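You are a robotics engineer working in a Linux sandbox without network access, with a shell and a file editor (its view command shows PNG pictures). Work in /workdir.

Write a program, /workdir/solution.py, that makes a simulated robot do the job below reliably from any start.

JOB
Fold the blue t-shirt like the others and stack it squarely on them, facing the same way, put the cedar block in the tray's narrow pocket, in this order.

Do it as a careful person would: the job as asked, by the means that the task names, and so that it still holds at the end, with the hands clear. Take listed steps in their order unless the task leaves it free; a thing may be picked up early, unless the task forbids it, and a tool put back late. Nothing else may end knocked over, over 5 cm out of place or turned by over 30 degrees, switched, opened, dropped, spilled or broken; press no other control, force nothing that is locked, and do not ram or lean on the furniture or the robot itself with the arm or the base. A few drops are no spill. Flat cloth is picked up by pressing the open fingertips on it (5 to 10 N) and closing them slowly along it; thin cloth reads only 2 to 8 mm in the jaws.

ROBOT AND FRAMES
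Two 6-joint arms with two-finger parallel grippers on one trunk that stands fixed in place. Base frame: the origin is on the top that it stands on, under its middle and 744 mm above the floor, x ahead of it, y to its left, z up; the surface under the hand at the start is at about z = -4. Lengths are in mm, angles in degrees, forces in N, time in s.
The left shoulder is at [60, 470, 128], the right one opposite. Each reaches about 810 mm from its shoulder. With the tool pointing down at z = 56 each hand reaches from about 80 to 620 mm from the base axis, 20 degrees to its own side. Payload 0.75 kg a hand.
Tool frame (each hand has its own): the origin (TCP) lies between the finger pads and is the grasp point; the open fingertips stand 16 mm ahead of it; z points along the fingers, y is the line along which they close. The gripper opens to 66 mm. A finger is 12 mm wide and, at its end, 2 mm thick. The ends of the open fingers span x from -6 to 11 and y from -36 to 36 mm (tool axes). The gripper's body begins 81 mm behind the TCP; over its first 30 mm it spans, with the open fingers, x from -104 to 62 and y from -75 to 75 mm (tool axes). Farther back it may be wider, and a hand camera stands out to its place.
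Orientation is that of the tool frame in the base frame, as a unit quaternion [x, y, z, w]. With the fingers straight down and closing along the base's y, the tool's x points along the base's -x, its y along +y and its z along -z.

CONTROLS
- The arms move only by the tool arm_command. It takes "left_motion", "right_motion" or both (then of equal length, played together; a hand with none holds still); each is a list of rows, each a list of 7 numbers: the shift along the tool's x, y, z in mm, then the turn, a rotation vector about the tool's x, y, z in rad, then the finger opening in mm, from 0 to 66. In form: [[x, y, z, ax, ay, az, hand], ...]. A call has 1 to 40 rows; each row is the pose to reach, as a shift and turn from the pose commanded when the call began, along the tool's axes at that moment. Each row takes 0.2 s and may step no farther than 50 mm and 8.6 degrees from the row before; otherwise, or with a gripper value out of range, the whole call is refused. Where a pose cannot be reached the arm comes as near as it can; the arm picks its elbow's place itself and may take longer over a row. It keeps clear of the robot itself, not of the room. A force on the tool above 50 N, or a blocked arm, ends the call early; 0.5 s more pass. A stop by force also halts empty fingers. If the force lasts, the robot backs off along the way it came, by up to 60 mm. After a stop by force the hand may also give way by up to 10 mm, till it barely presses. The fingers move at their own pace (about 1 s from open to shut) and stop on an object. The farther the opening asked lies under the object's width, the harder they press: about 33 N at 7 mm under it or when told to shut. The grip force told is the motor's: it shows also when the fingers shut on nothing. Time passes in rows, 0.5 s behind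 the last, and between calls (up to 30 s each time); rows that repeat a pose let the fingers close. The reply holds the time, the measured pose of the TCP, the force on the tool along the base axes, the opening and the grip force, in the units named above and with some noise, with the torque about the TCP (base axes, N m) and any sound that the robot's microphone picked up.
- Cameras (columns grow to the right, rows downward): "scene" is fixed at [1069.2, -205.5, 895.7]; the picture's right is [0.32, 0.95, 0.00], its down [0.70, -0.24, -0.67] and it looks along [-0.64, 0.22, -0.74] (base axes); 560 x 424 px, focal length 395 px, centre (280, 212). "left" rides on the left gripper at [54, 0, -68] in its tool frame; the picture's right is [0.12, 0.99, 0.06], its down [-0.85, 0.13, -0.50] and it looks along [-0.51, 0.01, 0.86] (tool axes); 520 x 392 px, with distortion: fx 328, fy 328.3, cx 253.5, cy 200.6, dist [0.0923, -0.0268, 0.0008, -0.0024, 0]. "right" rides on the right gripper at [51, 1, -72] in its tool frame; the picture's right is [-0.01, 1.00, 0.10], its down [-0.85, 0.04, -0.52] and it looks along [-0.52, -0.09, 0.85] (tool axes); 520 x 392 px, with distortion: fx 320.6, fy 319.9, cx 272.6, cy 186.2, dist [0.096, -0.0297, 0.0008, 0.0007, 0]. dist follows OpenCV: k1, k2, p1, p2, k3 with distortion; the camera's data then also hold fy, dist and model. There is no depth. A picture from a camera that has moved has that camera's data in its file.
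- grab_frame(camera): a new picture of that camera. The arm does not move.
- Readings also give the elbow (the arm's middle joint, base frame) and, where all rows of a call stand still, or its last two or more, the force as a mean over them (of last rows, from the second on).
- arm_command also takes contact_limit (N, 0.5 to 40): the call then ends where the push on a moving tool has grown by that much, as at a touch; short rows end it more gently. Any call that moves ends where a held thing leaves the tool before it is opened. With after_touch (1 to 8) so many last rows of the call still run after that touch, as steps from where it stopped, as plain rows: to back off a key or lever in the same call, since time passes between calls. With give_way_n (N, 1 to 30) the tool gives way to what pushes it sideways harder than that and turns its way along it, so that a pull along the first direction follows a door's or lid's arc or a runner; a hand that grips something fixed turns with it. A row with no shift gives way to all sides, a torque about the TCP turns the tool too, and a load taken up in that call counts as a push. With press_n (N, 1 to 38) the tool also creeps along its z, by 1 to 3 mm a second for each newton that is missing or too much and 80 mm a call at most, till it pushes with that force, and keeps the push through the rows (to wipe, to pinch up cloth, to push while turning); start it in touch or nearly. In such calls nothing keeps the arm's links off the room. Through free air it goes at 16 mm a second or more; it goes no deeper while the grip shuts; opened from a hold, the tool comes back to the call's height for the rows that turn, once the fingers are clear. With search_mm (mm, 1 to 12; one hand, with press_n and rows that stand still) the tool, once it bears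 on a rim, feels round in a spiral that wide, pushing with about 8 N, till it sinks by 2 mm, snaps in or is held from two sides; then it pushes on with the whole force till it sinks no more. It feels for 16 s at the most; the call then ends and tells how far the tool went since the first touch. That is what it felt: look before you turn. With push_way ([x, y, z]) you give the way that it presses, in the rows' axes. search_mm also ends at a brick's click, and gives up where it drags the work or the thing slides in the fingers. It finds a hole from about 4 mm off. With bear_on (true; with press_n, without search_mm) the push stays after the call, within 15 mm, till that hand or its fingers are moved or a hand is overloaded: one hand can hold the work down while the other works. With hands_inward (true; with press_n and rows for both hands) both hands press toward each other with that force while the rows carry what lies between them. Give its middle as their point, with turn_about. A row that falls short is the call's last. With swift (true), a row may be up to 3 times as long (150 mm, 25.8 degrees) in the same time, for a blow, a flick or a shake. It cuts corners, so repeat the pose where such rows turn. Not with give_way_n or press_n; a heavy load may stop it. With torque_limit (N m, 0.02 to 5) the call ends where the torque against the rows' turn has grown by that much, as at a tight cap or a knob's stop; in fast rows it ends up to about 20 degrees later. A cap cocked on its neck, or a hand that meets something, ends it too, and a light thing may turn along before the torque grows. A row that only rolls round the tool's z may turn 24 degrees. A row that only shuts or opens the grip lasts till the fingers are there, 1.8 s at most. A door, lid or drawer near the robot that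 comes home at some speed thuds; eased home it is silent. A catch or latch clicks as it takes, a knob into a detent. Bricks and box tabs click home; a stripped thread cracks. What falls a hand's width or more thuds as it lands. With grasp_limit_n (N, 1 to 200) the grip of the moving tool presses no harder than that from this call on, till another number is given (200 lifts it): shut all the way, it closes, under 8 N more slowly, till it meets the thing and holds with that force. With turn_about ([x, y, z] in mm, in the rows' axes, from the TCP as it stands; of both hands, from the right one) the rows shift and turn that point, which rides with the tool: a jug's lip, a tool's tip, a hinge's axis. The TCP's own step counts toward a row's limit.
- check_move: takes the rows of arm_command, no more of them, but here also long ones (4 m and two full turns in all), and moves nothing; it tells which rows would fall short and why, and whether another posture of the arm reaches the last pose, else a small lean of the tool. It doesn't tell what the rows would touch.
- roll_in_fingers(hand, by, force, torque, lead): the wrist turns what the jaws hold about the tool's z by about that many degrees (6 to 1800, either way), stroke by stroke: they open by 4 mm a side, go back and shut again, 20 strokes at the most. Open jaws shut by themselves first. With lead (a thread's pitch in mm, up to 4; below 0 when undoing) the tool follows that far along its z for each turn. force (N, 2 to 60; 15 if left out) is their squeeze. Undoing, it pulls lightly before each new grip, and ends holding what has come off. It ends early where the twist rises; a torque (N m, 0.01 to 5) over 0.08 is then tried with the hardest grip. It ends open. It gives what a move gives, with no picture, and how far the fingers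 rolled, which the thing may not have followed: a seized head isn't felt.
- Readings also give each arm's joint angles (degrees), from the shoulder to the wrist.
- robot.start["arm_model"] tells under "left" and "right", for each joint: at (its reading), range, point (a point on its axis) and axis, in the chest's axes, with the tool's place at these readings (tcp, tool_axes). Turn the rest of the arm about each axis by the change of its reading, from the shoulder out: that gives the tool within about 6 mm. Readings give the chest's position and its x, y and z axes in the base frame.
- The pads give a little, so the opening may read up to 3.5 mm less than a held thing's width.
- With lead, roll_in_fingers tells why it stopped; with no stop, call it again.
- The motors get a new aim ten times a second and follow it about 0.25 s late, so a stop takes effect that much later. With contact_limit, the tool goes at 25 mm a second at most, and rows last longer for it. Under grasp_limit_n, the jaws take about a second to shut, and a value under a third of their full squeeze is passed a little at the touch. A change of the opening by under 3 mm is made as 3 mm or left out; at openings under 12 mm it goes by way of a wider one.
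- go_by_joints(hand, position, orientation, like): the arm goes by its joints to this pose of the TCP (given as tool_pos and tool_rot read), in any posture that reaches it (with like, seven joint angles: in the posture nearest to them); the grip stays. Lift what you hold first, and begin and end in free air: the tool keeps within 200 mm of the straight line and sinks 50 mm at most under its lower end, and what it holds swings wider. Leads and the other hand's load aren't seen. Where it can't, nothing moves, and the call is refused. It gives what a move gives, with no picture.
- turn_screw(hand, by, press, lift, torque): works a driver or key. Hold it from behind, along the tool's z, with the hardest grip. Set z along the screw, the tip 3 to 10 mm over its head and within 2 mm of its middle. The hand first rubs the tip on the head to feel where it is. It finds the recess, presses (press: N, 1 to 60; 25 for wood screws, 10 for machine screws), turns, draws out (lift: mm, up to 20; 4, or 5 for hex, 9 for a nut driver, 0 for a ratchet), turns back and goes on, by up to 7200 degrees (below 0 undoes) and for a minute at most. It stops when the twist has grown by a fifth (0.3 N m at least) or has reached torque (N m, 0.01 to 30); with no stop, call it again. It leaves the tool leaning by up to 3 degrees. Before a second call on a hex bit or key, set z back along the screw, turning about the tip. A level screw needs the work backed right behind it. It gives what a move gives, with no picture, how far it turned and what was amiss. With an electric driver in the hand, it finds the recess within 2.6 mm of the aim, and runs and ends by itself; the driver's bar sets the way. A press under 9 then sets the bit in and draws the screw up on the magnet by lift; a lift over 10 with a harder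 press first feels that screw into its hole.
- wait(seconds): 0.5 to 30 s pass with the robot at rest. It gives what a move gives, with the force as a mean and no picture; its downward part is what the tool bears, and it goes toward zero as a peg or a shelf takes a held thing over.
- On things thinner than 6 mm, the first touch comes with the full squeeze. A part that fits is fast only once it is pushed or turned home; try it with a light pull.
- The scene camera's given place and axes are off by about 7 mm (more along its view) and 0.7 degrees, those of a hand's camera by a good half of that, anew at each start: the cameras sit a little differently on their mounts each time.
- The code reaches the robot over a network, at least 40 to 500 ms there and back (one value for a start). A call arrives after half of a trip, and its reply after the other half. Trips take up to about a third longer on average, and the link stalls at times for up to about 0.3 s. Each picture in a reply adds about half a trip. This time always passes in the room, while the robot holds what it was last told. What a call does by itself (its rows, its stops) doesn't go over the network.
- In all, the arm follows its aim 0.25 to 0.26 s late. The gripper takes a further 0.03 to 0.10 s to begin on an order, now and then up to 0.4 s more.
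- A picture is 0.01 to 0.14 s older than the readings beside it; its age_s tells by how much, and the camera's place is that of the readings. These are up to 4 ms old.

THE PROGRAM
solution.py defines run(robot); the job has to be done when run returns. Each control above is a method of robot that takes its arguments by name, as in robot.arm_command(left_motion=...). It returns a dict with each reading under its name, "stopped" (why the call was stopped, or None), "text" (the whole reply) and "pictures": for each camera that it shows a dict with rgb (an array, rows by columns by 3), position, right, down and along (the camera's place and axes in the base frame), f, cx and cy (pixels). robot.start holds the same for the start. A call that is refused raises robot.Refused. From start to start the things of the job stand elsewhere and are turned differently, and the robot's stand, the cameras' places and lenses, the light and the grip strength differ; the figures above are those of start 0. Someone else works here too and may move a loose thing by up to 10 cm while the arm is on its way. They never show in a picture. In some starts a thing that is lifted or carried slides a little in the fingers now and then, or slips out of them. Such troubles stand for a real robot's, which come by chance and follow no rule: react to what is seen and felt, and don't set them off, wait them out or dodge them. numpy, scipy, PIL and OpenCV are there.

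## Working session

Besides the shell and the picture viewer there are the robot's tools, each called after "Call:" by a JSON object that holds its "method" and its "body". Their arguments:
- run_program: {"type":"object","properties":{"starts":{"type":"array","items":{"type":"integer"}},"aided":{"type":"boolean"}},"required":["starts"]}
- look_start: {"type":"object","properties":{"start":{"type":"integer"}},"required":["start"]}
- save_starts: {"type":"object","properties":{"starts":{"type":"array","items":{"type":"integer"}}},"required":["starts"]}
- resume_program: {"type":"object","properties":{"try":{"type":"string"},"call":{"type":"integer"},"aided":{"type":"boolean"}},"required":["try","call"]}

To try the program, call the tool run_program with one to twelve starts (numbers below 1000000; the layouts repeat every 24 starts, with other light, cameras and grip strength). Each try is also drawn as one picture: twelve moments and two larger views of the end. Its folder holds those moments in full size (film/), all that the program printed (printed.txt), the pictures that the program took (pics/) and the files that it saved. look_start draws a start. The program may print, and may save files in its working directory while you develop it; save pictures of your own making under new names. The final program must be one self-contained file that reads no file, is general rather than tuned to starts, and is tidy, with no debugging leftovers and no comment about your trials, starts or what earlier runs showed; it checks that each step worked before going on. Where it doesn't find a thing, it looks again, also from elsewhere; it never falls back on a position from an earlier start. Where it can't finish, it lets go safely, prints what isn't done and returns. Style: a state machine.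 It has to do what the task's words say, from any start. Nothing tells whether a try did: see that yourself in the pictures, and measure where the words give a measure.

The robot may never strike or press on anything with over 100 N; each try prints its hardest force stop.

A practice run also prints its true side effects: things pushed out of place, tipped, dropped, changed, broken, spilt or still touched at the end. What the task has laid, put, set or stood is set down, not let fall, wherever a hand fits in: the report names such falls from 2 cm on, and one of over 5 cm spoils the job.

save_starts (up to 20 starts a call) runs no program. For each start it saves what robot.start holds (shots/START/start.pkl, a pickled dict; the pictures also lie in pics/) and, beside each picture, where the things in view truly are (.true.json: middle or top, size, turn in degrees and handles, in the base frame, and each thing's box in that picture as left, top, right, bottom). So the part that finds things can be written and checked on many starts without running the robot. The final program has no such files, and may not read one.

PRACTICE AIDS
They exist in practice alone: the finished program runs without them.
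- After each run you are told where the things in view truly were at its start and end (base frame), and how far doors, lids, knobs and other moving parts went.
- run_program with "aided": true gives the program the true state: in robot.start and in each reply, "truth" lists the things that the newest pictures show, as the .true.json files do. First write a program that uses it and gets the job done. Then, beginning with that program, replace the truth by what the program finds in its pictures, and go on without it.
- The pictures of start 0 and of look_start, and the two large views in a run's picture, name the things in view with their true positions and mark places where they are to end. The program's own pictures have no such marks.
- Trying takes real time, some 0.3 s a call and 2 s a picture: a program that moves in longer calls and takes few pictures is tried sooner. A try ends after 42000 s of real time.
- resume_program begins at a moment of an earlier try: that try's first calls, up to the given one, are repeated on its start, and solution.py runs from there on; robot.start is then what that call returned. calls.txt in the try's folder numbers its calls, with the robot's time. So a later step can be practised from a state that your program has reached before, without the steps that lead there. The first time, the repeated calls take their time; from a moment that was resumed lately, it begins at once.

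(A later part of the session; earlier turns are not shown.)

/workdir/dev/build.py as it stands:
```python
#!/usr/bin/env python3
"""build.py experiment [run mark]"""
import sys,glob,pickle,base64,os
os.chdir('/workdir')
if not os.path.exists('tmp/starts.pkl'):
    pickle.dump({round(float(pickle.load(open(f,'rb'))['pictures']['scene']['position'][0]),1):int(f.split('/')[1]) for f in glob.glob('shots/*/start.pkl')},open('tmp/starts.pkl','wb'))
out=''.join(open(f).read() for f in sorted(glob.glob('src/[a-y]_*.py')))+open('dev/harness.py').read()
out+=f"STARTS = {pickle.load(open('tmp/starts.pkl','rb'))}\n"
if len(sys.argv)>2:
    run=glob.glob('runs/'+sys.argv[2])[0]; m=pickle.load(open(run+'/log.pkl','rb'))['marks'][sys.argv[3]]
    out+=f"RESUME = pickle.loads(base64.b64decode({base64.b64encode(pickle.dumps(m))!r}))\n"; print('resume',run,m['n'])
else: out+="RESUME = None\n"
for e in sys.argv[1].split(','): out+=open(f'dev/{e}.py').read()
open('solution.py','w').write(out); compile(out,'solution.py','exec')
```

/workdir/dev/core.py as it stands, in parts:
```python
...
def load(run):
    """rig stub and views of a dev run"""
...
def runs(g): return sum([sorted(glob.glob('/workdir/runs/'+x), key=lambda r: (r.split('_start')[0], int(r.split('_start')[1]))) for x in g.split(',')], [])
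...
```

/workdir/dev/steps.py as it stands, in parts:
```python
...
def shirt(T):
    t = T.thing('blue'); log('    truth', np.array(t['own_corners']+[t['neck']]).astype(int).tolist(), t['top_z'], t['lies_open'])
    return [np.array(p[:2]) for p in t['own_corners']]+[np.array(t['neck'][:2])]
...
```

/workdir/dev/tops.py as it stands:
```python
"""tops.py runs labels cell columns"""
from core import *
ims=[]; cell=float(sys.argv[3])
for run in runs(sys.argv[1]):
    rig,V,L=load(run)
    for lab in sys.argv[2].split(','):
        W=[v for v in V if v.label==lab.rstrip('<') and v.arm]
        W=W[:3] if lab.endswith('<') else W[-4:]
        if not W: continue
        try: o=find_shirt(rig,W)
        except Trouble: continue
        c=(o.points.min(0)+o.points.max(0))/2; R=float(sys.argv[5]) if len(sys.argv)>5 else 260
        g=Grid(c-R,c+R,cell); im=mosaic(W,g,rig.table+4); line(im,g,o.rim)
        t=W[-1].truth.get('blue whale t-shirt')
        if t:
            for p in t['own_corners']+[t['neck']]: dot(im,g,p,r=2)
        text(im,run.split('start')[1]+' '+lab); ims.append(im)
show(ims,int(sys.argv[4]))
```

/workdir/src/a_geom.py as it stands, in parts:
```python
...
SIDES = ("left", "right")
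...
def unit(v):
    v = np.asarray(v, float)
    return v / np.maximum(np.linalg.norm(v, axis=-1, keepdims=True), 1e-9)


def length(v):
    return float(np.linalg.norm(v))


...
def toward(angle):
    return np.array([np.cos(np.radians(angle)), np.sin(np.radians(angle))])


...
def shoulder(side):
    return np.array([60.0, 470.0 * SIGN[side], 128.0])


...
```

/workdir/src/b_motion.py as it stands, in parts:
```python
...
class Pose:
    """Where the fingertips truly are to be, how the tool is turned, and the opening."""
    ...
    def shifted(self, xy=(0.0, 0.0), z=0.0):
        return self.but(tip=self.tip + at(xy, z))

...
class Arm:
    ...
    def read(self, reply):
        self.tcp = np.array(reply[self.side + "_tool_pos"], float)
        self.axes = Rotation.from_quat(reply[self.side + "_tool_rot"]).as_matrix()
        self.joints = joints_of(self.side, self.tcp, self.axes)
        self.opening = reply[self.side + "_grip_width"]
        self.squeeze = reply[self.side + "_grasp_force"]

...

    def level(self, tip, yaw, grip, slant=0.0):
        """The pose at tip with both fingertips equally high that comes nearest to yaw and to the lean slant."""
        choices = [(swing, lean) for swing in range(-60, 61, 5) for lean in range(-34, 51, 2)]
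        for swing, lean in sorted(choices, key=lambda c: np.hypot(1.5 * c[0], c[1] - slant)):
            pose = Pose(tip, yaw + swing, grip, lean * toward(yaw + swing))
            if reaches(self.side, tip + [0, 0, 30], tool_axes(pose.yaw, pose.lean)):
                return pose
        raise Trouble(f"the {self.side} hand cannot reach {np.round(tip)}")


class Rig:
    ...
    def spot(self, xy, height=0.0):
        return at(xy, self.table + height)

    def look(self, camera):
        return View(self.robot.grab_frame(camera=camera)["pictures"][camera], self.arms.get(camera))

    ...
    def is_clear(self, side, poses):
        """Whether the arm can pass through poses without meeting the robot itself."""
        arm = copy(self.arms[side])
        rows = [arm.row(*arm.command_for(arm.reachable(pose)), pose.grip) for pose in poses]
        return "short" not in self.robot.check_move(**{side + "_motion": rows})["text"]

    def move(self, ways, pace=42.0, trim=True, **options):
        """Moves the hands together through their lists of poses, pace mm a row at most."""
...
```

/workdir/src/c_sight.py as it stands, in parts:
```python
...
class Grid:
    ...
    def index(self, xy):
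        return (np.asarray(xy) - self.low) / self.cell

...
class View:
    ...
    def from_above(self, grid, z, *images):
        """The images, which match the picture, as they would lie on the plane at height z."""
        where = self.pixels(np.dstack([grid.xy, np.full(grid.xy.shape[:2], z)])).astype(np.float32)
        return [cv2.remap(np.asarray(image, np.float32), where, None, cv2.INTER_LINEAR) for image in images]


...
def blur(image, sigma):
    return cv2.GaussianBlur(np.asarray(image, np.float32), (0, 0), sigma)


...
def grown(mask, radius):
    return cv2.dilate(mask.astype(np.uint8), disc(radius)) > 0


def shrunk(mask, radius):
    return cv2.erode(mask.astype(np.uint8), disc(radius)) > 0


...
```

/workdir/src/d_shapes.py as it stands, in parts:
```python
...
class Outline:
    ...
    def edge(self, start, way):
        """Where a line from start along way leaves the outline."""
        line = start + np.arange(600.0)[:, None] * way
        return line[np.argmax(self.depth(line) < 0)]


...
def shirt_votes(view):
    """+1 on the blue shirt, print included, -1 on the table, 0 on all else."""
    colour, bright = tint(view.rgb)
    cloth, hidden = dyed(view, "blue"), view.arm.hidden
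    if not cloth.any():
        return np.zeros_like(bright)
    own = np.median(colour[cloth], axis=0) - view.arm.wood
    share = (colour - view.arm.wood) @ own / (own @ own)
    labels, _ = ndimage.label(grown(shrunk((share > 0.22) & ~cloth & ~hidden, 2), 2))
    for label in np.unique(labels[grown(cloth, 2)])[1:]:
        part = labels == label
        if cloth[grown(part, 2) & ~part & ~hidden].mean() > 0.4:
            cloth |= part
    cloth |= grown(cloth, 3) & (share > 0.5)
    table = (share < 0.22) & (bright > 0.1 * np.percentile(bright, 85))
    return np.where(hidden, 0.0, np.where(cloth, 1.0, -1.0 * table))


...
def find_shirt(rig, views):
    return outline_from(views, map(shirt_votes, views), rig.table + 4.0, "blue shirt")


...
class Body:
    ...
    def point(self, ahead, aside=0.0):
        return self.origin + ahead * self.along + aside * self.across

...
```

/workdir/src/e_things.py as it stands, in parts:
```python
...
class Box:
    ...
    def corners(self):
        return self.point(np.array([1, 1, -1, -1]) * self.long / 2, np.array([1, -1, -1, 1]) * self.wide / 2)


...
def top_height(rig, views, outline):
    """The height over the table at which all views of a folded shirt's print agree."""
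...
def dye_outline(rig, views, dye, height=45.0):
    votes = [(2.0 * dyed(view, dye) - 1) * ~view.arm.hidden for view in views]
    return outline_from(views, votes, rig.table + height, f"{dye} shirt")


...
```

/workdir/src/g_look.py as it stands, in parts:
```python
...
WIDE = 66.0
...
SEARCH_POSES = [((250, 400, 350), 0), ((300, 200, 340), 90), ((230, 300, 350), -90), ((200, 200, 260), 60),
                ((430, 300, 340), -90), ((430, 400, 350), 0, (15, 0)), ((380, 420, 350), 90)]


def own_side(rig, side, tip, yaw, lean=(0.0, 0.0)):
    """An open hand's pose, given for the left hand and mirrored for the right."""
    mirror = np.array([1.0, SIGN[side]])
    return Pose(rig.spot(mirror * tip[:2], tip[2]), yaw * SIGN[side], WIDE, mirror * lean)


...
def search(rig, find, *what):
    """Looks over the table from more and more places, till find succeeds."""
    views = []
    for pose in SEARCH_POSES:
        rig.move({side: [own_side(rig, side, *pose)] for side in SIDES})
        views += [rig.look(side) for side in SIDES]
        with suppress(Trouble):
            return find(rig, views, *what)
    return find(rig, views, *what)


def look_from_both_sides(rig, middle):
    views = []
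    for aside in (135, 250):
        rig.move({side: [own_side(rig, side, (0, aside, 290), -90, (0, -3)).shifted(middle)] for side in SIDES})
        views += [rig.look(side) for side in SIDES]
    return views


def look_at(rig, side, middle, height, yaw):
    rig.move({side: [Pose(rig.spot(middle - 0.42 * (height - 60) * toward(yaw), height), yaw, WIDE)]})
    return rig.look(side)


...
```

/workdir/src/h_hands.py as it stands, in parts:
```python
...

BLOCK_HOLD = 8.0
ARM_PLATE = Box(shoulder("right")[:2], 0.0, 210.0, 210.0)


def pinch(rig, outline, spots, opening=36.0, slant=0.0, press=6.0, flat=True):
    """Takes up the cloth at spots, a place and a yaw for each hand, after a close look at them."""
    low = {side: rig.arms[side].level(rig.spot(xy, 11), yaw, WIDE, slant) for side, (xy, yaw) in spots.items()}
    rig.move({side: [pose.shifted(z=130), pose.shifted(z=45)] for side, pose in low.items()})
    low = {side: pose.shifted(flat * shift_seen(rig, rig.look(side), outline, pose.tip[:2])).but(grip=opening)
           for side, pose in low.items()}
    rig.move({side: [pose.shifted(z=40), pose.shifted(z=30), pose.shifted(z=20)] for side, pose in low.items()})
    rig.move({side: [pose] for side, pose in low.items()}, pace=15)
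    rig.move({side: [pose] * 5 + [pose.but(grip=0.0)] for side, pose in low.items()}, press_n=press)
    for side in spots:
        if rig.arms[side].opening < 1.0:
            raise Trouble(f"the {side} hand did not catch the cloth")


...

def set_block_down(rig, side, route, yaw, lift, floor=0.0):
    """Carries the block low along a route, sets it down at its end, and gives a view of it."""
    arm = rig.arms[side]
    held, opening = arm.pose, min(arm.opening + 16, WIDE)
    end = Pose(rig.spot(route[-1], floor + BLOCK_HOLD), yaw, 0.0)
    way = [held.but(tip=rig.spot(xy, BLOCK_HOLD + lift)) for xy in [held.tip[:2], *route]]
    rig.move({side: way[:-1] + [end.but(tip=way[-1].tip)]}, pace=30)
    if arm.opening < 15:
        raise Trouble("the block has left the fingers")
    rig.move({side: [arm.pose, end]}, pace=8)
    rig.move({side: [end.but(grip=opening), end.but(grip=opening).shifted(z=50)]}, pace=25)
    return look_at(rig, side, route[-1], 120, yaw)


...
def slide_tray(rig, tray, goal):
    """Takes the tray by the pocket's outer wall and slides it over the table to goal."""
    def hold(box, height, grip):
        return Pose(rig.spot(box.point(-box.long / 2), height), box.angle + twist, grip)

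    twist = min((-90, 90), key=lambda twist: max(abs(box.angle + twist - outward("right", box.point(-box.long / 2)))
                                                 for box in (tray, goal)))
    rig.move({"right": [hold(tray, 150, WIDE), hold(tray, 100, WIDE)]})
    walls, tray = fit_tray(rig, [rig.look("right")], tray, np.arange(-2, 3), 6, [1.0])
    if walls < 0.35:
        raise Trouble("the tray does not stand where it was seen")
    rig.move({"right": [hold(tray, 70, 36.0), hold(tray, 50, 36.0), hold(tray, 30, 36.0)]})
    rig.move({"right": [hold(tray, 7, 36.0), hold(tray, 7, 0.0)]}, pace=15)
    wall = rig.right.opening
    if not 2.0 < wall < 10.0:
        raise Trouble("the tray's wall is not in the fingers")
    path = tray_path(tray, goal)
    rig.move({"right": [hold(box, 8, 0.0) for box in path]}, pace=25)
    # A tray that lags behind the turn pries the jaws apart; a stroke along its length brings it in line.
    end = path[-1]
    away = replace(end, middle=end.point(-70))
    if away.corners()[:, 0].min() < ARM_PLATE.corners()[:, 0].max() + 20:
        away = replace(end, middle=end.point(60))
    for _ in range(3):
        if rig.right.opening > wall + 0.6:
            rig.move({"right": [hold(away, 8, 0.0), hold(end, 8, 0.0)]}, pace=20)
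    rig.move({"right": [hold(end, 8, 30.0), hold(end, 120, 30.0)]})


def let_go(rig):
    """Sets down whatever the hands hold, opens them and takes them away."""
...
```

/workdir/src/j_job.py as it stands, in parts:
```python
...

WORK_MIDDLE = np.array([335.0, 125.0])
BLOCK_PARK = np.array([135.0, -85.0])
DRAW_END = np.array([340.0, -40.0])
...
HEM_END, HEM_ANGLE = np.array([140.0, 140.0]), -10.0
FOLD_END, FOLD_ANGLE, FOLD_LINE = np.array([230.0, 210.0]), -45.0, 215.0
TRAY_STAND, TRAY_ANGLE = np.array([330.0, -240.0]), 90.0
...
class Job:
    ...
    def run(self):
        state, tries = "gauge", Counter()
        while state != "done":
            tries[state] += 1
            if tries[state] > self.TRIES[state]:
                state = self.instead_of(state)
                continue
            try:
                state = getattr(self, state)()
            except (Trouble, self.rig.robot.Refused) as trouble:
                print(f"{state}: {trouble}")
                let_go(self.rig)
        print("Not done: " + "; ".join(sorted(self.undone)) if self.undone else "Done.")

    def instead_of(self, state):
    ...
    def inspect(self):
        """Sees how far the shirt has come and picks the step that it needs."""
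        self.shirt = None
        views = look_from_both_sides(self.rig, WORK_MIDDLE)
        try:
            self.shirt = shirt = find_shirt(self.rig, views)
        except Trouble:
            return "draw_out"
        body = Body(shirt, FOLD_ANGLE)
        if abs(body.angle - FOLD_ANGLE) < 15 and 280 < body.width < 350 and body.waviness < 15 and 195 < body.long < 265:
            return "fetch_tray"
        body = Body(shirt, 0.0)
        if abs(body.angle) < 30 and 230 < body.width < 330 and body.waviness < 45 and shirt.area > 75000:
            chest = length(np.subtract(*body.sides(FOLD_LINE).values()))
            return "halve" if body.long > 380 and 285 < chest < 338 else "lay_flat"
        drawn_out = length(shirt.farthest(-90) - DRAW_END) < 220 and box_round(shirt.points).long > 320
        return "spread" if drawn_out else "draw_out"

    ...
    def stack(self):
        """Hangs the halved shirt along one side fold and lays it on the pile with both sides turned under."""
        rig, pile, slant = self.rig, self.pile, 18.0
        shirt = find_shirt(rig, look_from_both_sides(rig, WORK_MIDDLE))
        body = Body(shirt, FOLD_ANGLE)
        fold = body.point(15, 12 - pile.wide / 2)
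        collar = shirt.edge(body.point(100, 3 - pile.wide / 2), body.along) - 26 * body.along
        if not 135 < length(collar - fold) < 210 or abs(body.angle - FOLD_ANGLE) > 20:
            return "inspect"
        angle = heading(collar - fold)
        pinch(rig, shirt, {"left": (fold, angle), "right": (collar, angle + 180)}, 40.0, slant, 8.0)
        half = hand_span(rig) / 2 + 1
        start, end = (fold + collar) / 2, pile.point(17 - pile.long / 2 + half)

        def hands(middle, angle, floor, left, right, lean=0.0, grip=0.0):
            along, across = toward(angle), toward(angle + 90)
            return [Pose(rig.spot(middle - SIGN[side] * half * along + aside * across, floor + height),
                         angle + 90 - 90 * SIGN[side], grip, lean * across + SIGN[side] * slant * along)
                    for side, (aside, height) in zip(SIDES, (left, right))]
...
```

View /workdir/tmp/v.png

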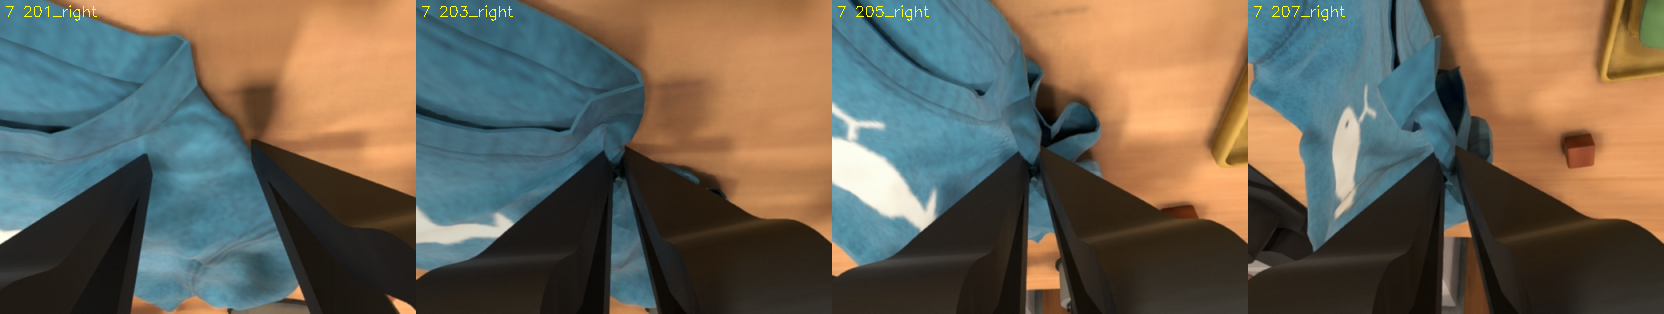

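```bash
cd /workdir && cp -r src tmp/src_020 && cat > dev/ed.py <<'E'
def sub(f,*pairs):
    p='/workdir/src/'+f; s=open(p).read()
    for a,b in zip(pairs[::2],pairs[1::2]):
        assert s.count(a)>=1,(f,a)
        s=s.replace(a,b)
    open(p,'w').write(s)
def between(f,a,b,new):
    p='/workdir/src/'+f; s=open(p).read(); i=s.index(a); j=s.index(b,i+1) if b else len(s)
    open(p,'w').write(s[:i]+new+s[j:])
E
python3 - <<'E'
import sys; sys.path.insert(0,'dev')
from ed import *
sub('b_motion.py','def level(self, tip, yaw, grip, slant=0.0):\n        """The pose at tip with both fingertips equally high that comes nearest to yaw and to the lean slant."""',
 'def level(self, tip, grip, yaw, slant=0.0, bank=0.0):\n        """The pose at tip nearest to yaw and to the lean slant, with the line of closing tilted by bank."""',
 'lean * toward(yaw + swing))','lean * toward(yaw + swing) + bank * toward(yaw + swing - 90))')
between('g_look.py','def look_from_both_sides','def look_at(','''def look_from(rig, poses):
    rig.move({side: [own_side(rig, side, *pose)] for side, pose in zip(SIDES, poses)})
    return [rig.look(side) for side in SIDES]


def look_at_work(rig):
    """Views of the place where the shirt is folded."""
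    return [view for tips in WORK_TIPS for view in look_from(rig, [(tip, -90) for tip in tips])]


''')
sub('g_look.py','''        rig.move({side: [own_side(rig, side, *pose)] for side in SIDES})
        views += [rig.look(side) for side in SIDES]
''','''        views += look_from(rig, [pose, pose])
''','((380, 420, 350), 90)]\n','((380, 420, 350), 90)]\nWORK_TIPS = [((200, 360, 290), (200, 60, 290)), ((400, 240, 290), (200, 180, 290)), ((460, 360, 290), (400, 180, 290))]\n')
between('d_shapes.py','    labels, _ = ndimage.label(grown(shrunk((share','    cloth |= grown(cloth, 3)','')
sub('d_shapes.py','+1 on the blue shirt, print included, -1','+1 on the blue shirt, -1')
sub('h_hands.py','def pinch(rig, outline, spots, opening=36.0, slant=0.0, press=6.0, flat=True):','def pinch(rig, outline, spots, opening=36.0, press=6.0, flat=True):',
 'a place and a yaw for each hand','a place and the angles for each hand',
 'level(rig.spot(xy, 11), yaw, WIDE, slant) for side, (xy, yaw) in','level(rig.spot(xy, 11), WIDE, *angles) for side, (xy, *angles) in')
between('h_hands.py','def set_block_down','    if arm.opening < 15','''def set_block_down(rig, side, route, yaw, lift, floor=0.0):
    """Carries the block low along a route, sets it down at its end, and gives a view of it."""
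    def hold(xy, height):
        inward = shoulder(side)[:2] - xy
        return Pose(rig.spot(xy, BLOCK_HOLD + height), yaw, 0.0, 0.45 * max(BASE_ROOM - length(inward), 0.0) * unit(inward))

    arm = rig.arms[side]
    end, opening = hold(route[-1], floor), min(arm.opening + 16, WIDE)
    rig.move({side: [arm.pose.shifted(z=lift), *(hold(xy, lift) for xy in np.linspace(*route, 5))]}, pace=30)
''')
sub('h_hands.py','BLOCK_HOLD = 8.0\n','BLOCK_HOLD = 8.0\nBASE_ROOM = 195.0\n')
between('h_hands.py','    end = path[-1]\n','    rig.move({"right": [hold(end, 8, 30.0)','''    end = path[-1]
    strokes = [replace(end, middle=end.point(ahead)) for ahead in (-70, -55, -40, 60)]
    away = next((box for box in strokes if box.corners()[:, 0].min() > ARM_PLATE.corners()[:, 0].max() + 20
                 and rig.is_clear("right", [hold(box, 0, 0.0)])), end)
    for _ in range(3):
        if rig.right.opening > wall + 0.6:
            rig.move({"right": [hold(away, 8, 0.0), hold(end, 8, 0.0)]}, pace=20)
''')
sub('j_job.py','WORK_MIDDLE = np.array([335.0, 125.0])\n','','look_from_both_sides(self.rig, WORK_MIDDLE)','look_at_work(self.rig)','look_from_both_sides(rig, WORK_MIDDLE)','look_at_work(rig)','-45.0, 215.0','-45.0, 220.0',
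'''                let_go(self.rig)
''','''                let_go(self.rig)
                state = "inspect" if state in ("spread", "lay_flat", "halve", "stack") else state
''',
'collar = shirt.edge(body.point(100, 3 - pile.wide / 2), body.along) - 26 * body.along','collar = shirt.edge(body.point(60, -14 - pile.wide / 2), body.along) - 18 * body.along + 16 * body.across',
'{"left": (fold, angle), "right": (collar, angle + 180)}, 40.0, slant, 8.0)','{"left": (fold, angle, slant), "right": (collar, angle + 215, slant, 6.0)}, 40.0, 8.0)')
E
cat > tmp/p13.py <<'E'
import sys; sys.path.insert(0,'dev')
from core import *
new=shirt_votes; exec(open('tmp/src_020/d_shapes.py').read()); old=shirt_votes
for run in runs('020*'):
    rig,V,L=load(run); out=[]
    for k in L['marks']:
        W=[v for v in V if v.label==k]
        if k.startswith('draw'): W=W[-4:-1]
        elif not k.startswith('inspect'): continue
        shirt_votes=old; a=find_shirt(rig,W); shirt_votes=new; b=find_shirt(rig,W); out.append(int((b.area-a.area)/100))
    print(run[-7:],out)
E
python3 tmp/p13.py
```

```text
_start4 [0, -3, -15, 0, 0]
_start5 [-1, 0, -24, 0]
_start6 [0, 0, 0, 0, 0, 0, 0]
_start7 [0, 0, -13, 0, 0]
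_start8 [0, -3, 0, 0, 0, 0]
start10 [-1, 0, -482, -434]
start11 [-2, -2, 0, -16, 0, 0, 0, 0, 0]
start14 [-2, 0, -19, 0, 0, 0, 0, 0, 0]
start18 [-1, -1, 0, 0, 0]
start21 [0, 0, -24, 0, 0]
start23 [-2, 0, -276, -421, 0, -419]
start24 [-3, -3, -13, 0, 0]
```

```bash
cd /workdir && cat > dev/g3.py <<'E'
_pinch = pinch
def pinch(rig, outline, spots, *a, **k):
    _pinch(rig, outline, spots, *a, **k)
    if rig.robot.label == 'stack':
        rig.look('right'); rig.move({s: [rig.arms[s].pose.shifted(z=60)] for s in spots}, trim=False); rig.look('right'); rig.look('scene')
E
cat > tmp/p14.py <<'E'
import sys; sys.path.insert(0,'dev')
from core import *
for run in runs(sys.argv[1]):
    rig,V,L=load(run)
    for lab,dye in (('survey','green'),('check_stack','blue')):
        W=[v for v in V if v.label==lab and v.camera=='right'][-(3 if dye=='green' else 4):]
        if not W: continue
        h=top_height(rig,W,dye_outline(rig,W,dye)); o=dye_outline(rig,W,dye,h-6); r=[]
        for view in W:
            pale,seen=view.from_above(o.grid,rig.table+h,blur(view.rgb.min(2),1),~view.arm.hidden); seen=(o.depths>8)&(seen>.99); r.append(np.percentile(pale[seen],96)/np.median(pale[seen]))
        print(run[-11:],dye,h,o.area,np.array(r),end=' ')
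    print()
E
python3 tmp/p14.py '020*,024*'
```

```text
/020_start4 green 38.0 36013.5 [2.3 2.3 2.4] /020_start4 blue 68.0 35984.25 [2.6 2.5 2.5 2.6] 
/020_start5 green 38.0 36414.0 [2.2 2.2 2.2] 
/020_start6 green 38.0 36873.0 [2.3 2.3 2.3] 
/020_start7 green 38.0 35970.75 [2.4 2.4 2.4] /020_start7 blue 66.0 36229.5 [2.9 2.8 2.7 2.7] 
/020_start8 green 38.0 36040.5 [2.2 2.2 2. ] 
020_start10 green 38.0 36180.0 [2.4 2.4 2.4] 
020_start11 green 42.0 35815.5 [2.3 2.3 2.4] 
020_start14 green 38.0 37071.0 [2.5 2.3 2.4] 020_start14 blue 74.0 35136.0 [3.1 3.  2.9 2.9] 
020_start18 green 40.0 36312.75 [2.1 2.1 2.2] 020_start18 blue 78.0 33844.5 [2.5 2.5 2.4 2.4] 
020_start21 green 40.0 35901.0 [2.3 2.3 2.2] 020_start21 blue 56.0 25267.5 [1.2 1.2 1.2 1.2] 
020_start23 green 38.0 35907.75 [2.4 2.4 2.3] 
020_start24 green 44.0 35813.25 [2.3 2.3 2.2] 020_start24 blue 72.0 35244.0 [2.7 2.7 2.7 2.7] 
/024_start7 blue 58.0 25785.0 [1.2 1.2 1.3 1.2] 
```

```bash
cd /workdir && python3 dev/build.py g3,probe && python3 dev/fake.py 4 2>&1 | tail -5
```

```text
4
  bow 20 80  bow 20 100Done.
```

```bash
cd /workdir && python3 dev/build.py g3,probe && tail -3 solution.py
```

```text
    try: job.run(); T.mark('end')
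    except Exception as e: log(traceback.format_exc()); print(repr(e))
    finally: T.save()
```

Call:
{"method": "run_program", "body": {"starts": [0,1,2,3,5,6,7,8,10,11,21,23], "aided": true}}

```text
start 0: the program ran to its end; ended at 372 s after 258 calls; force stops 0; side effects: none; picture: runs/028_start0/film.png
truly, at the start (base frame, mm): blue whale t-shirt middle [613.0, 427.0, 26.0], its own corners (two of the hem, then the upper outer ends) [[581.0, 417.0, 4.0], [606.0, 409.0, -3.0], [667.0, 338.0, -3.0], [591.0, 528.0, -3.0]], the middle of its top edge [658.0, 442.0, -3.0], 21% lying open; cedar block middle [403.0, 456.0, 7.0], turned -170.0 degrees; tray's narrow pocket top [443.0, -392.0, 1.0], turned 113.0 degrees; bamboo wardrobe tray middle [557.0, -343.0, 4.0], turned 113.0 degrees; folded green t-shirt middle [608.0, -343.0, 30.0]; folded yellow t-shirt middle [590.0, -328.0, 10.0]
truly, at the end (base frame, mm): blue whale t-shirt middle [306.0, 115.0, 6.0], its own corners (two of the hem, then the upper outer ends) [[468.0, 41.0, 3.0], [182.0, -51.0, 1.0], [221.0, -56.0, -3.0], [307.0, 286.0, 7.0]], the middle of its top edge [427.0, 101.0, -3.0], 48% lying open; cedar block middle [136.0, -88.0, 7.0], turned -172.0 degrees; tray's narrow pocket top [443.0, -392.0, 1.0], turned 113.0 degrees; bamboo wardrobe tray middle [557.0, -343.0, 4.0], turned 113.0 degrees; folded yellow t-shirt middle [590.0, -328.0, 10.0]; folded green t-shirt middle [608.0, -343.0, 30.0]
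Not done: the blue shirt is not folded squarely on the pile; the cedar block is not in the tray's narrow pocket

start 1: the program ran to its end; ended at 351 s after 242 calls; force stops 0; side effects: none; picture: runs/028_start1/film.png
truly, at the start (base frame, mm): blue whale t-shirt middle [586.0, 343.0, 25.0], its own corners (two of the hem, then the upper outer ends) [[553.0, 335.0, 3.0], [578.0, 326.0, -4.0], [637.0, 253.0, -5.0], [567.0, 445.0, -4.0]], the middle of its top edge [631.0, 357.0, -4.0], 21% lying open; cedar block middle [399.0, 393.0, 6.0], turned -162.0 degrees; tray's narrow pocket top [235.0, -319.0, -1.0], turned 88.0 degrees; folded green t-shirt middle [395.0, -324.0, 29.0]; folded yellow t-shirt middle [397.0, -322.0, 9.0]; bamboo wardrobe tray middle [361.0, -322.0, 2.0], turned 88.0 degrees
truly, at the end (base frame, mm): blue whale t-shirt middle [321.0, 133.0, -1.0], its own corners (two of the hem, then the upper outer ends) [[577.0, 151.0, -4.0], [448.0, -102.0, 5.0], [114.0, -19.0, 4.0], [375.0, 336.0, 8.0]], the middle of its top edge [156.0, 243.0, -4.0], 90% lying open; cedar block middle [133.0, -85.0, 6.0], turned -173.0 degrees; tray's narrow pocket top [235.0, -319.0, -1.0], turned 88.0 degrees; folded green t-shirt middle [395.0, -324.0, 29.0]; folded yellow t-shirt middle [397.0, -322.0, 9.0]; bamboo wardrobe tray middle [361.0, -322.0, 2.0], turned 88.0 degrees
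Not done: the blue shirt is not folded squarely on the pile; the cedar block is not in the tray's narrow pocket

start 2: the program ran to its end; ended at 365 s after 256 calls; force stops 0; side effects: none; picture: runs/028_start2/film.png
truly, at the start (base frame, mm): blue whale t-shirt middle [549.0, 512.0, 26.0], its own corners (two of the hem, then the upper outer ends) [[520.0, 495.0, 4.0], [546.0, 493.0, -3.0], [621.0, 436.0, -4.0], [507.0, 606.0, -3.0]], the middle of its top edge [590.0, 535.0, -3.0], 21% lying open; cedar block middle [386.0, 394.0, 5.0], turned 167.0 degrees; tray's narrow pocket top [393.0, -342.0, 0.0], turned 98.0 degrees
truly, at the end (base frame, mm): blue whale t-shirt middle [613.0, -312.0, 48.0], its own corners (two of the hem, then the upper outer ends) [[687.0, -249.0, -3.0], [669.0, -305.0, 41.0], [525.0, -358.0, 45.0], [551.0, -223.0, 39.0]], the middle of its top edge [462.0, -331.0, 42.0], 30% lying open; cedar block middle [406.0, -336.0, 10.0], turned 102.0 degrees; tray's narrow pocket top [401.0, -337.0, 0.0], turned 99.0 degrees; bamboo wardrobe tray middle [525.0, -318.0, 3.0], turned 99.0 degrees; folded green t-shirt middle [561.0, -317.0, 29.0]; folded yellow t-shirt middle [563.0, -314.0, 10.0]
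check_stack: the shirt does not lie squarely on the pile
check_stack: the shirt does not lie squarely on the pile
Not done: the blue shirt is not folded squarely on the pile

start 3: the program ran to its end; ended at 372 s after 246 calls; force stops 0; side effects: none; picture: runs/028_start3/film.png
truly, at the start (base frame, mm): blue whale t-shirt middle [405.0, 506.0, 22.0], its own corners (two of the hem, then the upper outer ends) [[376.0, 488.0, 0.0], [403.0, 487.0, -7.0], [480.0, 434.0, -7.0], [356.0, 597.0, -7.0]], the middle of its top edge [444.0, 532.0, -7.0], 22% lying open; cedar block middle [215.0, 395.0, 3.0], turned -7.0 degrees; tray's narrow pocket top [382.0, -286.0, -3.0], turned 67.0 degrees; folded green t-shirt middle [525.0, -346.0, 26.0]; bamboo wardrobe tray middle [495.0, -333.0, 0.0], turned 67.0 degrees; folded yellow t-shirt middle [528.0, -345.0, 6.0]
truly, at the end (base frame, mm): blue whale t-shirt middle [531.0, -344.0, 50.0], its own corners (two of the hem, then the upper outer ends) [[450.0, -298.0, 38.0], [480.0, -256.0, 47.0], [484.0, -356.0, 47.0], [553.0, -300.0, 36.0]], the middle of its top edge [427.0, -309.0, 51.0], 25% lying open; cedar block middle [394.0, -281.0, 7.0], turned -110.0 degrees; tray's narrow pocket top [391.0, -280.0, -3.0], turned 70.0 degrees; folded green t-shirt middle [531.0, -346.0, 25.0]; bamboo wardrobe tray middle [505.0, -323.0, 0.0], turned 70.0 degrees; folded yellow t-shirt middle [534.0, -345.0, 6.0]
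Done.

start 5: the program ran to its end; ended at 322 s after 178 calls; force stops 0; side effects: none; picture: runs/028_start5/film.png
truly, at the start (base frame, mm): blue whale t-shirt middle [446.0, 331.0, 29.0], its own corners (two of the hem, then the upper outer ends) [[418.0, 311.0, 7.0], [445.0, 312.0, 0.0], [525.0, 263.0, 0.0], [394.0, 420.0, 0.0]], the middle of its top edge [484.0, 359.0, 0.0], 21% lying open; cedar block middle [347.0, 244.0, 9.0], turned -105.0 degrees; tray's narrow pocket top [310.0, -286.0, 3.0], turned 52.0 degrees; bamboo wardrobe tray middle [401.0, -358.0, 6.0], turned 52.0 degrees; folded green t-shirt middle [423.0, -377.0, 33.0]; folded yellow t-shirt middle [426.0, -376.0, 13.0]
truly, at the end (base frame, mm): blue whale t-shirt middle [335.0, 153.0, 7.0], its own corners (two of the hem, then the upper outer ends) [[262.0, 100.0, 0.0], [447.0, -93.0, 2.0], [148.0, 37.0, 5.0], [467.0, 386.0, 14.0]], the middle of its top edge [229.0, 281.0, 3.0], 64% lying open; cedar block middle [134.0, -86.0, 9.0], turned -171.0 degrees; tray's narrow pocket top [310.0, -286.0, 3.0], turned 52.0 degrees; folded green t-shirt middle [423.0, -377.0, 33.0]; bamboo wardrobe tray middle [401.0, -358.0, 6.0], turned 52.0 degrees; folded yellow t-shirt middle [426.0, -376.0, 13.0]
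Not done: the blue shirt is not folded squarely on the pile; the cedar block is not in the tray's narrow pocket

start 6: the program ran to its end; ended at 355 s after 214 calls; force stops 0; side effects: none; picture: runs/028_start6/film.png
truly, at the start (base frame, mm): blue whale t-shirt middle [384.0, 557.0, 27.0], its own corners (two of the hem, then the upper outer ends) [[360.0, 533.0, 5.0], [386.0, 538.0, -2.0], [474.0, 505.0, -2.0], [316.0, 635.0, -2.0]], the middle of its top edge [416.0, 591.0, -1.0], 21% lying open; cedar block middle [208.0, 496.0, 7.0], turned -57.0 degrees; tray's narrow pocket top [372.0, -263.0, 2.0], turned 106.0 degrees; bamboo wardrobe tray middle [499.0, -227.0, 5.0], turned 106.0 degrees; folded green t-shirt middle [533.0, -218.0, 32.0]; folded yellow t-shirt middle [534.0, -215.0, 12.0]
truly, at the end (base frame, mm): blue whale t-shirt middle [299.0, 135.0, 4.0], its own corners (two of the hem, then the upper outer ends) [[483.0, 159.0, 13.0], [271.0, -38.0, 1.0], [140.0, -29.0, 1.0], [475.0, 290.0, -2.0]], the middle of its top edge [369.0, 53.0, 8.0], 55% lying open; cedar block middle [133.0, -84.0, 7.0], turned -173.0 degrees; tray's narrow pocket top [372.0, -263.0, 2.0], turned 106.0 degrees; folded green t-shirt middle [533.0, -218.0, 32.0]; bamboo wardrobe tray middle [499.0, -227.0, 5.0], turned 106.0 degrees; folded yellow t-shirt middle [534.0, -215.0, 12.0]
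Not done: the blue shirt is not folded squarely on the pile; the cedar block is not in the tray's narrow pocket

start 7: the program ran to its end; ended at 348 s after 240 calls; force stops 0; side effects: none; picture: runs/028_start7/film.png
truly, at the start (base frame, mm): blue whale t-shirt middle [611.0, 355.0, 28.0], its own corners (two of the hem, then the upper outer ends) [[582.0, 336.0, 6.0], [609.0, 335.0, -1.0], [688.0, 285.0, -2.0], [560.0, 445.0, -1.0]], the middle of its top edge [649.0, 382.0, -1.0], 21% lying open; cedar block middle [449.0, 430.0, 8.0], turned 146.0 degrees; tray's narrow pocket top [327.0, -396.0, 2.0], turned 88.0 degrees
truly, at the end (base frame, mm): blue whale t-shirt middle [493.0, -378.0, 53.0], its own corners (two of the hem, then the upper outer ends) [[398.0, -418.0, 43.0], [408.0, -325.0, 43.0], [463.0, -390.0, 54.0], [479.0, -334.0, 42.0]], the middle of its top edge [381.0, -394.0, 48.0], 29% lying open; cedar block middle [339.0, -391.0, 12.0], turned -89.0 degrees; tray's narrow pocket top [334.0, -392.0, 2.0], turned 91.0 degrees; folded green t-shirt middle [485.0, -387.0, 31.0]; bamboo wardrobe tray middle [453.0, -389.0, 5.0], turned 91.0 degrees; folded yellow t-shirt middle [487.0, -385.0, 12.0]
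Done.

start 8: the program ran to its end; ended at 265 s after 187 calls; force stops 0; side effects: none; picture: runs/028_start8/film.png
truly, at the start (base frame, mm): blue whale t-shirt middle [427.0, 371.0, 25.0], its own corners (two of the hem, then the upper outer ends) [[393.0, 370.0, 3.0], [416.0, 356.0, -4.0], [457.0, 272.0, -4.0], [430.0, 475.0, -4.0]], the middle of its top edge [474.0, 375.0, -4.0], 21% lying open; cedar block middle [335.0, 411.0, 5.0], turned -22.0 degrees; tray's narrow pocket top [336.0, -322.0, 0.0], turned 80.0 degrees; folded green t-shirt middle [495.0, -352.0, 29.0]; bamboo wardrobe tray middle [462.0, -345.0, 3.0], turned 80.0 degrees; folded yellow t-shirt middle [498.0, -350.0, 9.0]
truly, at the end (base frame, mm): blue whale t-shirt middle [393.0, 143.0, 7.0], its own corners (two of the hem, then the upper outer ends) [[258.0, 120.0, -4.0], [445.0, -87.0, -4.0], [340.0, -27.0, 3.0], [492.0, 340.0, 12.0]], the middle of its top edge [471.0, 172.0, -3.0], 42% lying open; cedar block middle [130.0, -87.0, 5.0], turned -82.0 degrees; tray's narrow pocket top [336.0, -322.0, 0.0], turned 80.0 degrees; folded green t-shirt middle [495.0, -352.0, 29.0]; bamboo wardrobe tray middle [462.0, -345.0, 3.0], turned 80.0 degrees; folded yellow t-shirt middle [498.0, -350.0, 9.0]
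Not done: the blue shirt is not folded squarely on the pile; the cedar block is not in the tray's narrow pocket

start 10: the program ran to its end; ended at 345 s after 264 calls; force stops 0; side effects: none; picture: runs/028_start10/film.png
truly, at the start (base frame, mm): blue whale t-shirt middle [275.0, 383.0, 21.0], its own corners (two of the hem, then the upper outer ends) [[243.0, 374.0, -2.0], [268.0, 365.0, -9.0], [327.0, 292.0, -9.0], [256.0, 484.0, -8.0]], the middle of its top edge [320.0, 396.0, -8.0], 21% lying open; cedar block middle [118.0, 346.0, 1.0], turned 148.0 degrees; tray's narrow pocket top [310.0, -428.0, -5.0], turned 113.0 degrees; folded green t-shirt middle [453.0, -367.0, 25.0]; bamboo wardrobe tray middle [422.0, -379.0, -2.0], turned 113.0 degrees; folded yellow t-shirt middle [454.0, -364.0, 5.0]
truly, at the end (base frame, mm): blue whale t-shirt middle [459.0, -355.0, 50.0], its own corners (two of the hem, then the upper outer ends) [[378.0, -400.0, 40.0], [409.0, -358.0, 59.0], [435.0, -416.0, 50.0], [406.0, -326.0, 34.0]], the middle of its top edge [349.0, -403.0, 36.0], 26% lying open; cedar block middle [311.0, -424.0, 6.0], turned 116.0 degrees; tray's narrow pocket top [313.0, -423.0, -5.0], turned 115.0 degrees; folded green t-shirt middle [456.0, -360.0, 24.0]; bamboo wardrobe tray middle [424.0, -371.0, -2.0], turned 115.0 degrees; folded yellow t-shirt middle [457.0, -358.0, 4.0]
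Done.

start 11: the program ran to its end; ended at 405 s after 261 calls; force stops 0; side effects: none; picture: runs/028_start11/film.png
truly, at the start (base frame, mm): blue whale t-shirt middle [621.0, 252.0, 22.0], its own corners (two of the hem, then the upper outer ends) [[588.0, 245.0, 0.0], [613.0, 235.0, -7.0], [668.0, 159.0, -7.0], [607.0, 355.0, -6.0]], the middle of its top edge [667.0, 264.0, -6.0], 21% lying open; cedar block middle [421.0, 310.0, 4.0], turned 159.0 degrees; tray's narrow pocket top [263.0, -390.0, -3.0], turned 59.0 degrees
truly, at the end (base frame, mm): blue whale t-shirt middle [304.0, 138.0, -3.0], its own corners (two of the hem, then the upper outer ends) [[567.0, 167.0, 9.0], [428.0, -99.0, 5.0], [104.0, -14.0, 0.0], [345.0, 230.0, 8.0]], the middle of its top edge [140.0, 245.0, -6.0], 87% lying open; cedar block middle [133.0, -81.0, 4.0], turned -172.0 degrees; tray's narrow pocket top [263.0, -390.0, -3.0], turned 59.0 degrees; folded green t-shirt middle [407.0, -478.0, 27.0]; bamboo wardrobe tray middle [377.0, -459.0, 0.0], turned 59.0 degrees; folded yellow t-shirt middle [411.0, -477.0, 7.0]
draw_out: the left hand did not catch the cloth
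Not done: the blue shirt is not folded squarely on the pile; the cedar block is not in the tray's narrow pocket

start 21: the program ran to its end; ended at 417 s after 241 calls; force stops 0; side effects: none; picture: runs/028_start21/film.png
truly, at the start (base frame, mm): blue whale t-shirt middle [593.0, 334.0, 26.0], its own corners (two of the hem, then the upper outer ends) [[562.0, 321.0, 4.0], [588.0, 315.0, -3.0], [655.0, 250.0, -3.0], [561.0, 432.0, -3.0]], the middle of its top edge [636.0, 353.0, -3.0], 21% lying open; cedar block middle [419.0, 431.0, 7.0], turned -179.0 degrees; tray's narrow pocket top [323.0, -448.0, 1.0], turned 90.0 degrees
truly, at the end (base frame, mm): blue whale t-shirt middle [488.0, -437.0, 53.0], its own corners (two of the hem, then the upper outer ends) [[382.0, -442.0, 42.0], [404.0, -356.0, 50.0], [447.0, -473.0, 50.0], [482.0, -386.0, 43.0]], the middle of its top edge [381.0, -437.0, 54.0], 26% lying open; cedar block middle [330.0, -441.0, 13.0], turned 92.0 degrees; tray's narrow pocket top [327.0, -440.0, 1.0], turned 92.0 degrees; folded green t-shirt middle [483.0, -440.0, 30.0]; bamboo wardrobe tray middle [461.0, -435.0, 4.0], turned 92.0 degrees; folded yellow t-shirt middle [485.0, -437.0, 11.0]
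Done.

start 23: the program ran to its end; ended at 467 s after 315 calls; force stops 0; side effects: none; picture: runs/028_start23/film.png
truly, at the start (base frame, mm): blue whale t-shirt middle [274.0, 418.0, 22.0], its own corners (two of the hem, then the upper outer ends) [[241.0, 410.0, 0.0], [266.0, 401.0, -7.0], [323.0, 327.0, -7.0], [258.0, 521.0, -6.0]], the middle of its top edge [320.0, 431.0, -6.0], 21% lying open; cedar block middle [162.0, 358.0, 3.0], turned 141.0 degrees; tray's narrow pocket top [286.0, -444.0, -3.0], turned 122.0 degrees; folded green t-shirt middle [426.0, -358.0, 27.0]; bamboo wardrobe tray middle [396.0, -376.0, 0.0], turned 122.0 degrees; folded yellow t-shirt middle [427.0, -355.0, 7.0]
truly, at the end (base frame, mm): blue whale t-shirt middle [431.0, -344.0, 50.0], its own corners (two of the hem, then the upper outer ends) [[367.0, -429.0, 38.0], [332.0, -323.0, 45.0], [406.0, -374.0, 48.0], [397.0, -331.0, 37.0]], the middle of its top edge [330.0, -387.0, 44.0], 28% lying open; cedar block middle [288.0, -439.0, 8.0], turned 124.0 degrees; tray's narrow pocket top [288.0, -440.0, -3.0], turned 124.0 degrees; folded green t-shirt middle [428.0, -354.0, 26.0]; bamboo wardrobe tray middle [395.0, -368.0, 0.0], turned 124.0 degrees; folded yellow t-shirt middle [429.0, -351.0, 7.0]
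Done.
```

```bash
cd /workdir && cat > dev/flow.sh <<'E'
for r in "$@"; do echo "## $r"; grep -E "^==|~ find_shirt|!!" runs/$r/dev.txt | sed -E 's/ \[[-0-9. ]*\]\]/]/g; s/ +~ find_shirt//' | tr -d "'" | awk '/^== inspect/{p=1} !p{next} /^==/{printf "%s ", $2; next}{print}'; echo; done
E
sh dev/flow.sh 028_start{0,1,5,6,8,11,23} 2>/dev/null | head -0; bash dev/flow.sh 028_start{0,1,5,6,8,11,23} | grep -E "##|halve|stack|fetch|lay_flat"; python3 dev/tops.py 028_start0,028_start1,028_start5,028_start6,028_start8,028_start11 inspect+,inspect++,inspect+++ 2.0 6 280
```

```text
## 028_start0
lay_flat inspect++  (1342, [-11° w298 wav2 l435 chest313], [-11° w298 wav2 l435 chest313])
halve inspect+++  (756, [-38° w368 wav36 l231 chest0], [-40° w356 wav24 l227 chest0])
lay_flat+ inspect++++++  (1350, [-13° w322 wav24 l452 chest378], [-44° w426 wav92 l420 chest322])
lay_flat++ inspect+++++++  (1305, [-11° w326 wav17 l451 chest350], [-12° w325 wav20 l450 chest350])
lay_flat+++ inspect++++++++  (1321, [-11° w325 wav19 l452 chest346], [-23° w357 wav50 l426 chest302])
lay_flat++++ inspect+++++++++  (1286, [-9° w328 wav20 l451 chest325], [-10° w326 wav21 l449 chest322])
halve+ inspect++++++++++  (687, [-21° w387 wav129 l264 chest102], [-42° w325 wav65 l248 chest88])
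## 028_start1
lay_flat inspect++  (1352, [-9° w304 wav8 l438 chest316], [-9° w304 wav8 l438 chest316])
halve inspect+++  (739, [-38° w348 wav36 l239 chest168], [-40° w360 wav30 l236 chest140])
lay_flat+ inspect++++++  (1293, [-10° w323 wav24 l439 chest340], [-19° w347 wav38 l424 chest302])
lay_flat++ inspect+++++++  (1335, [-12° w311 wav14 l445 chest390], [-35° w453 wav74 l410 chest298])
lay_flat+++ inspect++++++++  (1314, [-9° w317 wav15 l445 chest383], [-34° w441 wav79 l415 chest296])
lay_flat++++ inspect+++++++++  (1343, [-10° w316 wav13 l441 chest392], [-34° w447 wav75 l414 chest298])
## 028_start5
lay_flat inspect++  (1387, [-11° w280 wav6 l421 chest321], [-54° w478 wav152 l408 chest377])
halve inspect+++  (780, [-31° w401 wav55 l231 chest0], [-56° w404 wav49 l223 chest0])
## 028_start6
lay_flat inspect++  (1385, [-9° w278 wav4 l431 chest317], [-56° w464 wav156 l404 chest383])
halve inspect+++  (775, [-33° w400 wav49 l234 chest0], [-39° w366 wav24 l229 chest0])
lay_flat+ inspect++++++  (1372, [-11° w275 wav9 l424 chest318], [-53° w498 wav158 l390 chest360])
halve+ inspect+++++++  (804, [-33° w407 wav44 l239 chest0], [-44° w396 wav8 l218 chest0])
## 028_start8
lay_flat inspect++  (1345, [-8° w284 wav6 l423 chest316], [-8° w285 wav5 l423 chest315])
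halve inspect+++  (752, [-35° w375 wav36 l229 chest0], [-38° w359 wav24 l226 chest0])
## 028_start11
lay_flat inspect++  (1361, [-11° w289 wav5 l425 chest315], [-11° w288 wav4 l425 chest314])
halve inspect+++  (760, [-31° w400 wav50 l240 chest0], [-40° w358 wav14 l231 chest0])
lay_flat+ inspect++++++  (1301, [-11° w317 wav23 l448 chest339], [-32° w441 wav59 l397 chest296])
lay_flat++ inspect+++++++  (1287, [-10° w317 wav16 l448 chest345], [-35° w331 wav65 l416 chest316])
lay_flat+++ inspect++++++++  (1297, [-10° w320 wav18 l444 chest349], [-27° w368 wav55 l404 chest317])
lay_flat++++ inspect+++++++++  (1312, [-10° w321 wav15 l445 chest352], [-19° w337 wav31 l426 chest321])
## 028_start23
lay_flat inspect++  (1388, [-6° w280 wav13 l428 chest318], [-52° w484 wav143 l388 chest384])
halve inspect+++  (769, [-36° w381 wav38 l234 chest0], [-37° w376 wav32 l233 chest0])
lay_flat+ inspect++++++  (1392, [-11° w291 wav8 l435 chest317], [-55° w479 wav153 l394 chest379])
halve+ inspect+++++++  (739, [-37° w361 wav31 l222 chest0], [-46° w317 wav5 l214 chest0])
fetch_tray fetch_tray+ stack  (740, [-37° w360 wav32 l223 chest0], [-46° w316 wav4 l215 chest0])
check_stack return_tray return_tray+ place_block end 
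```

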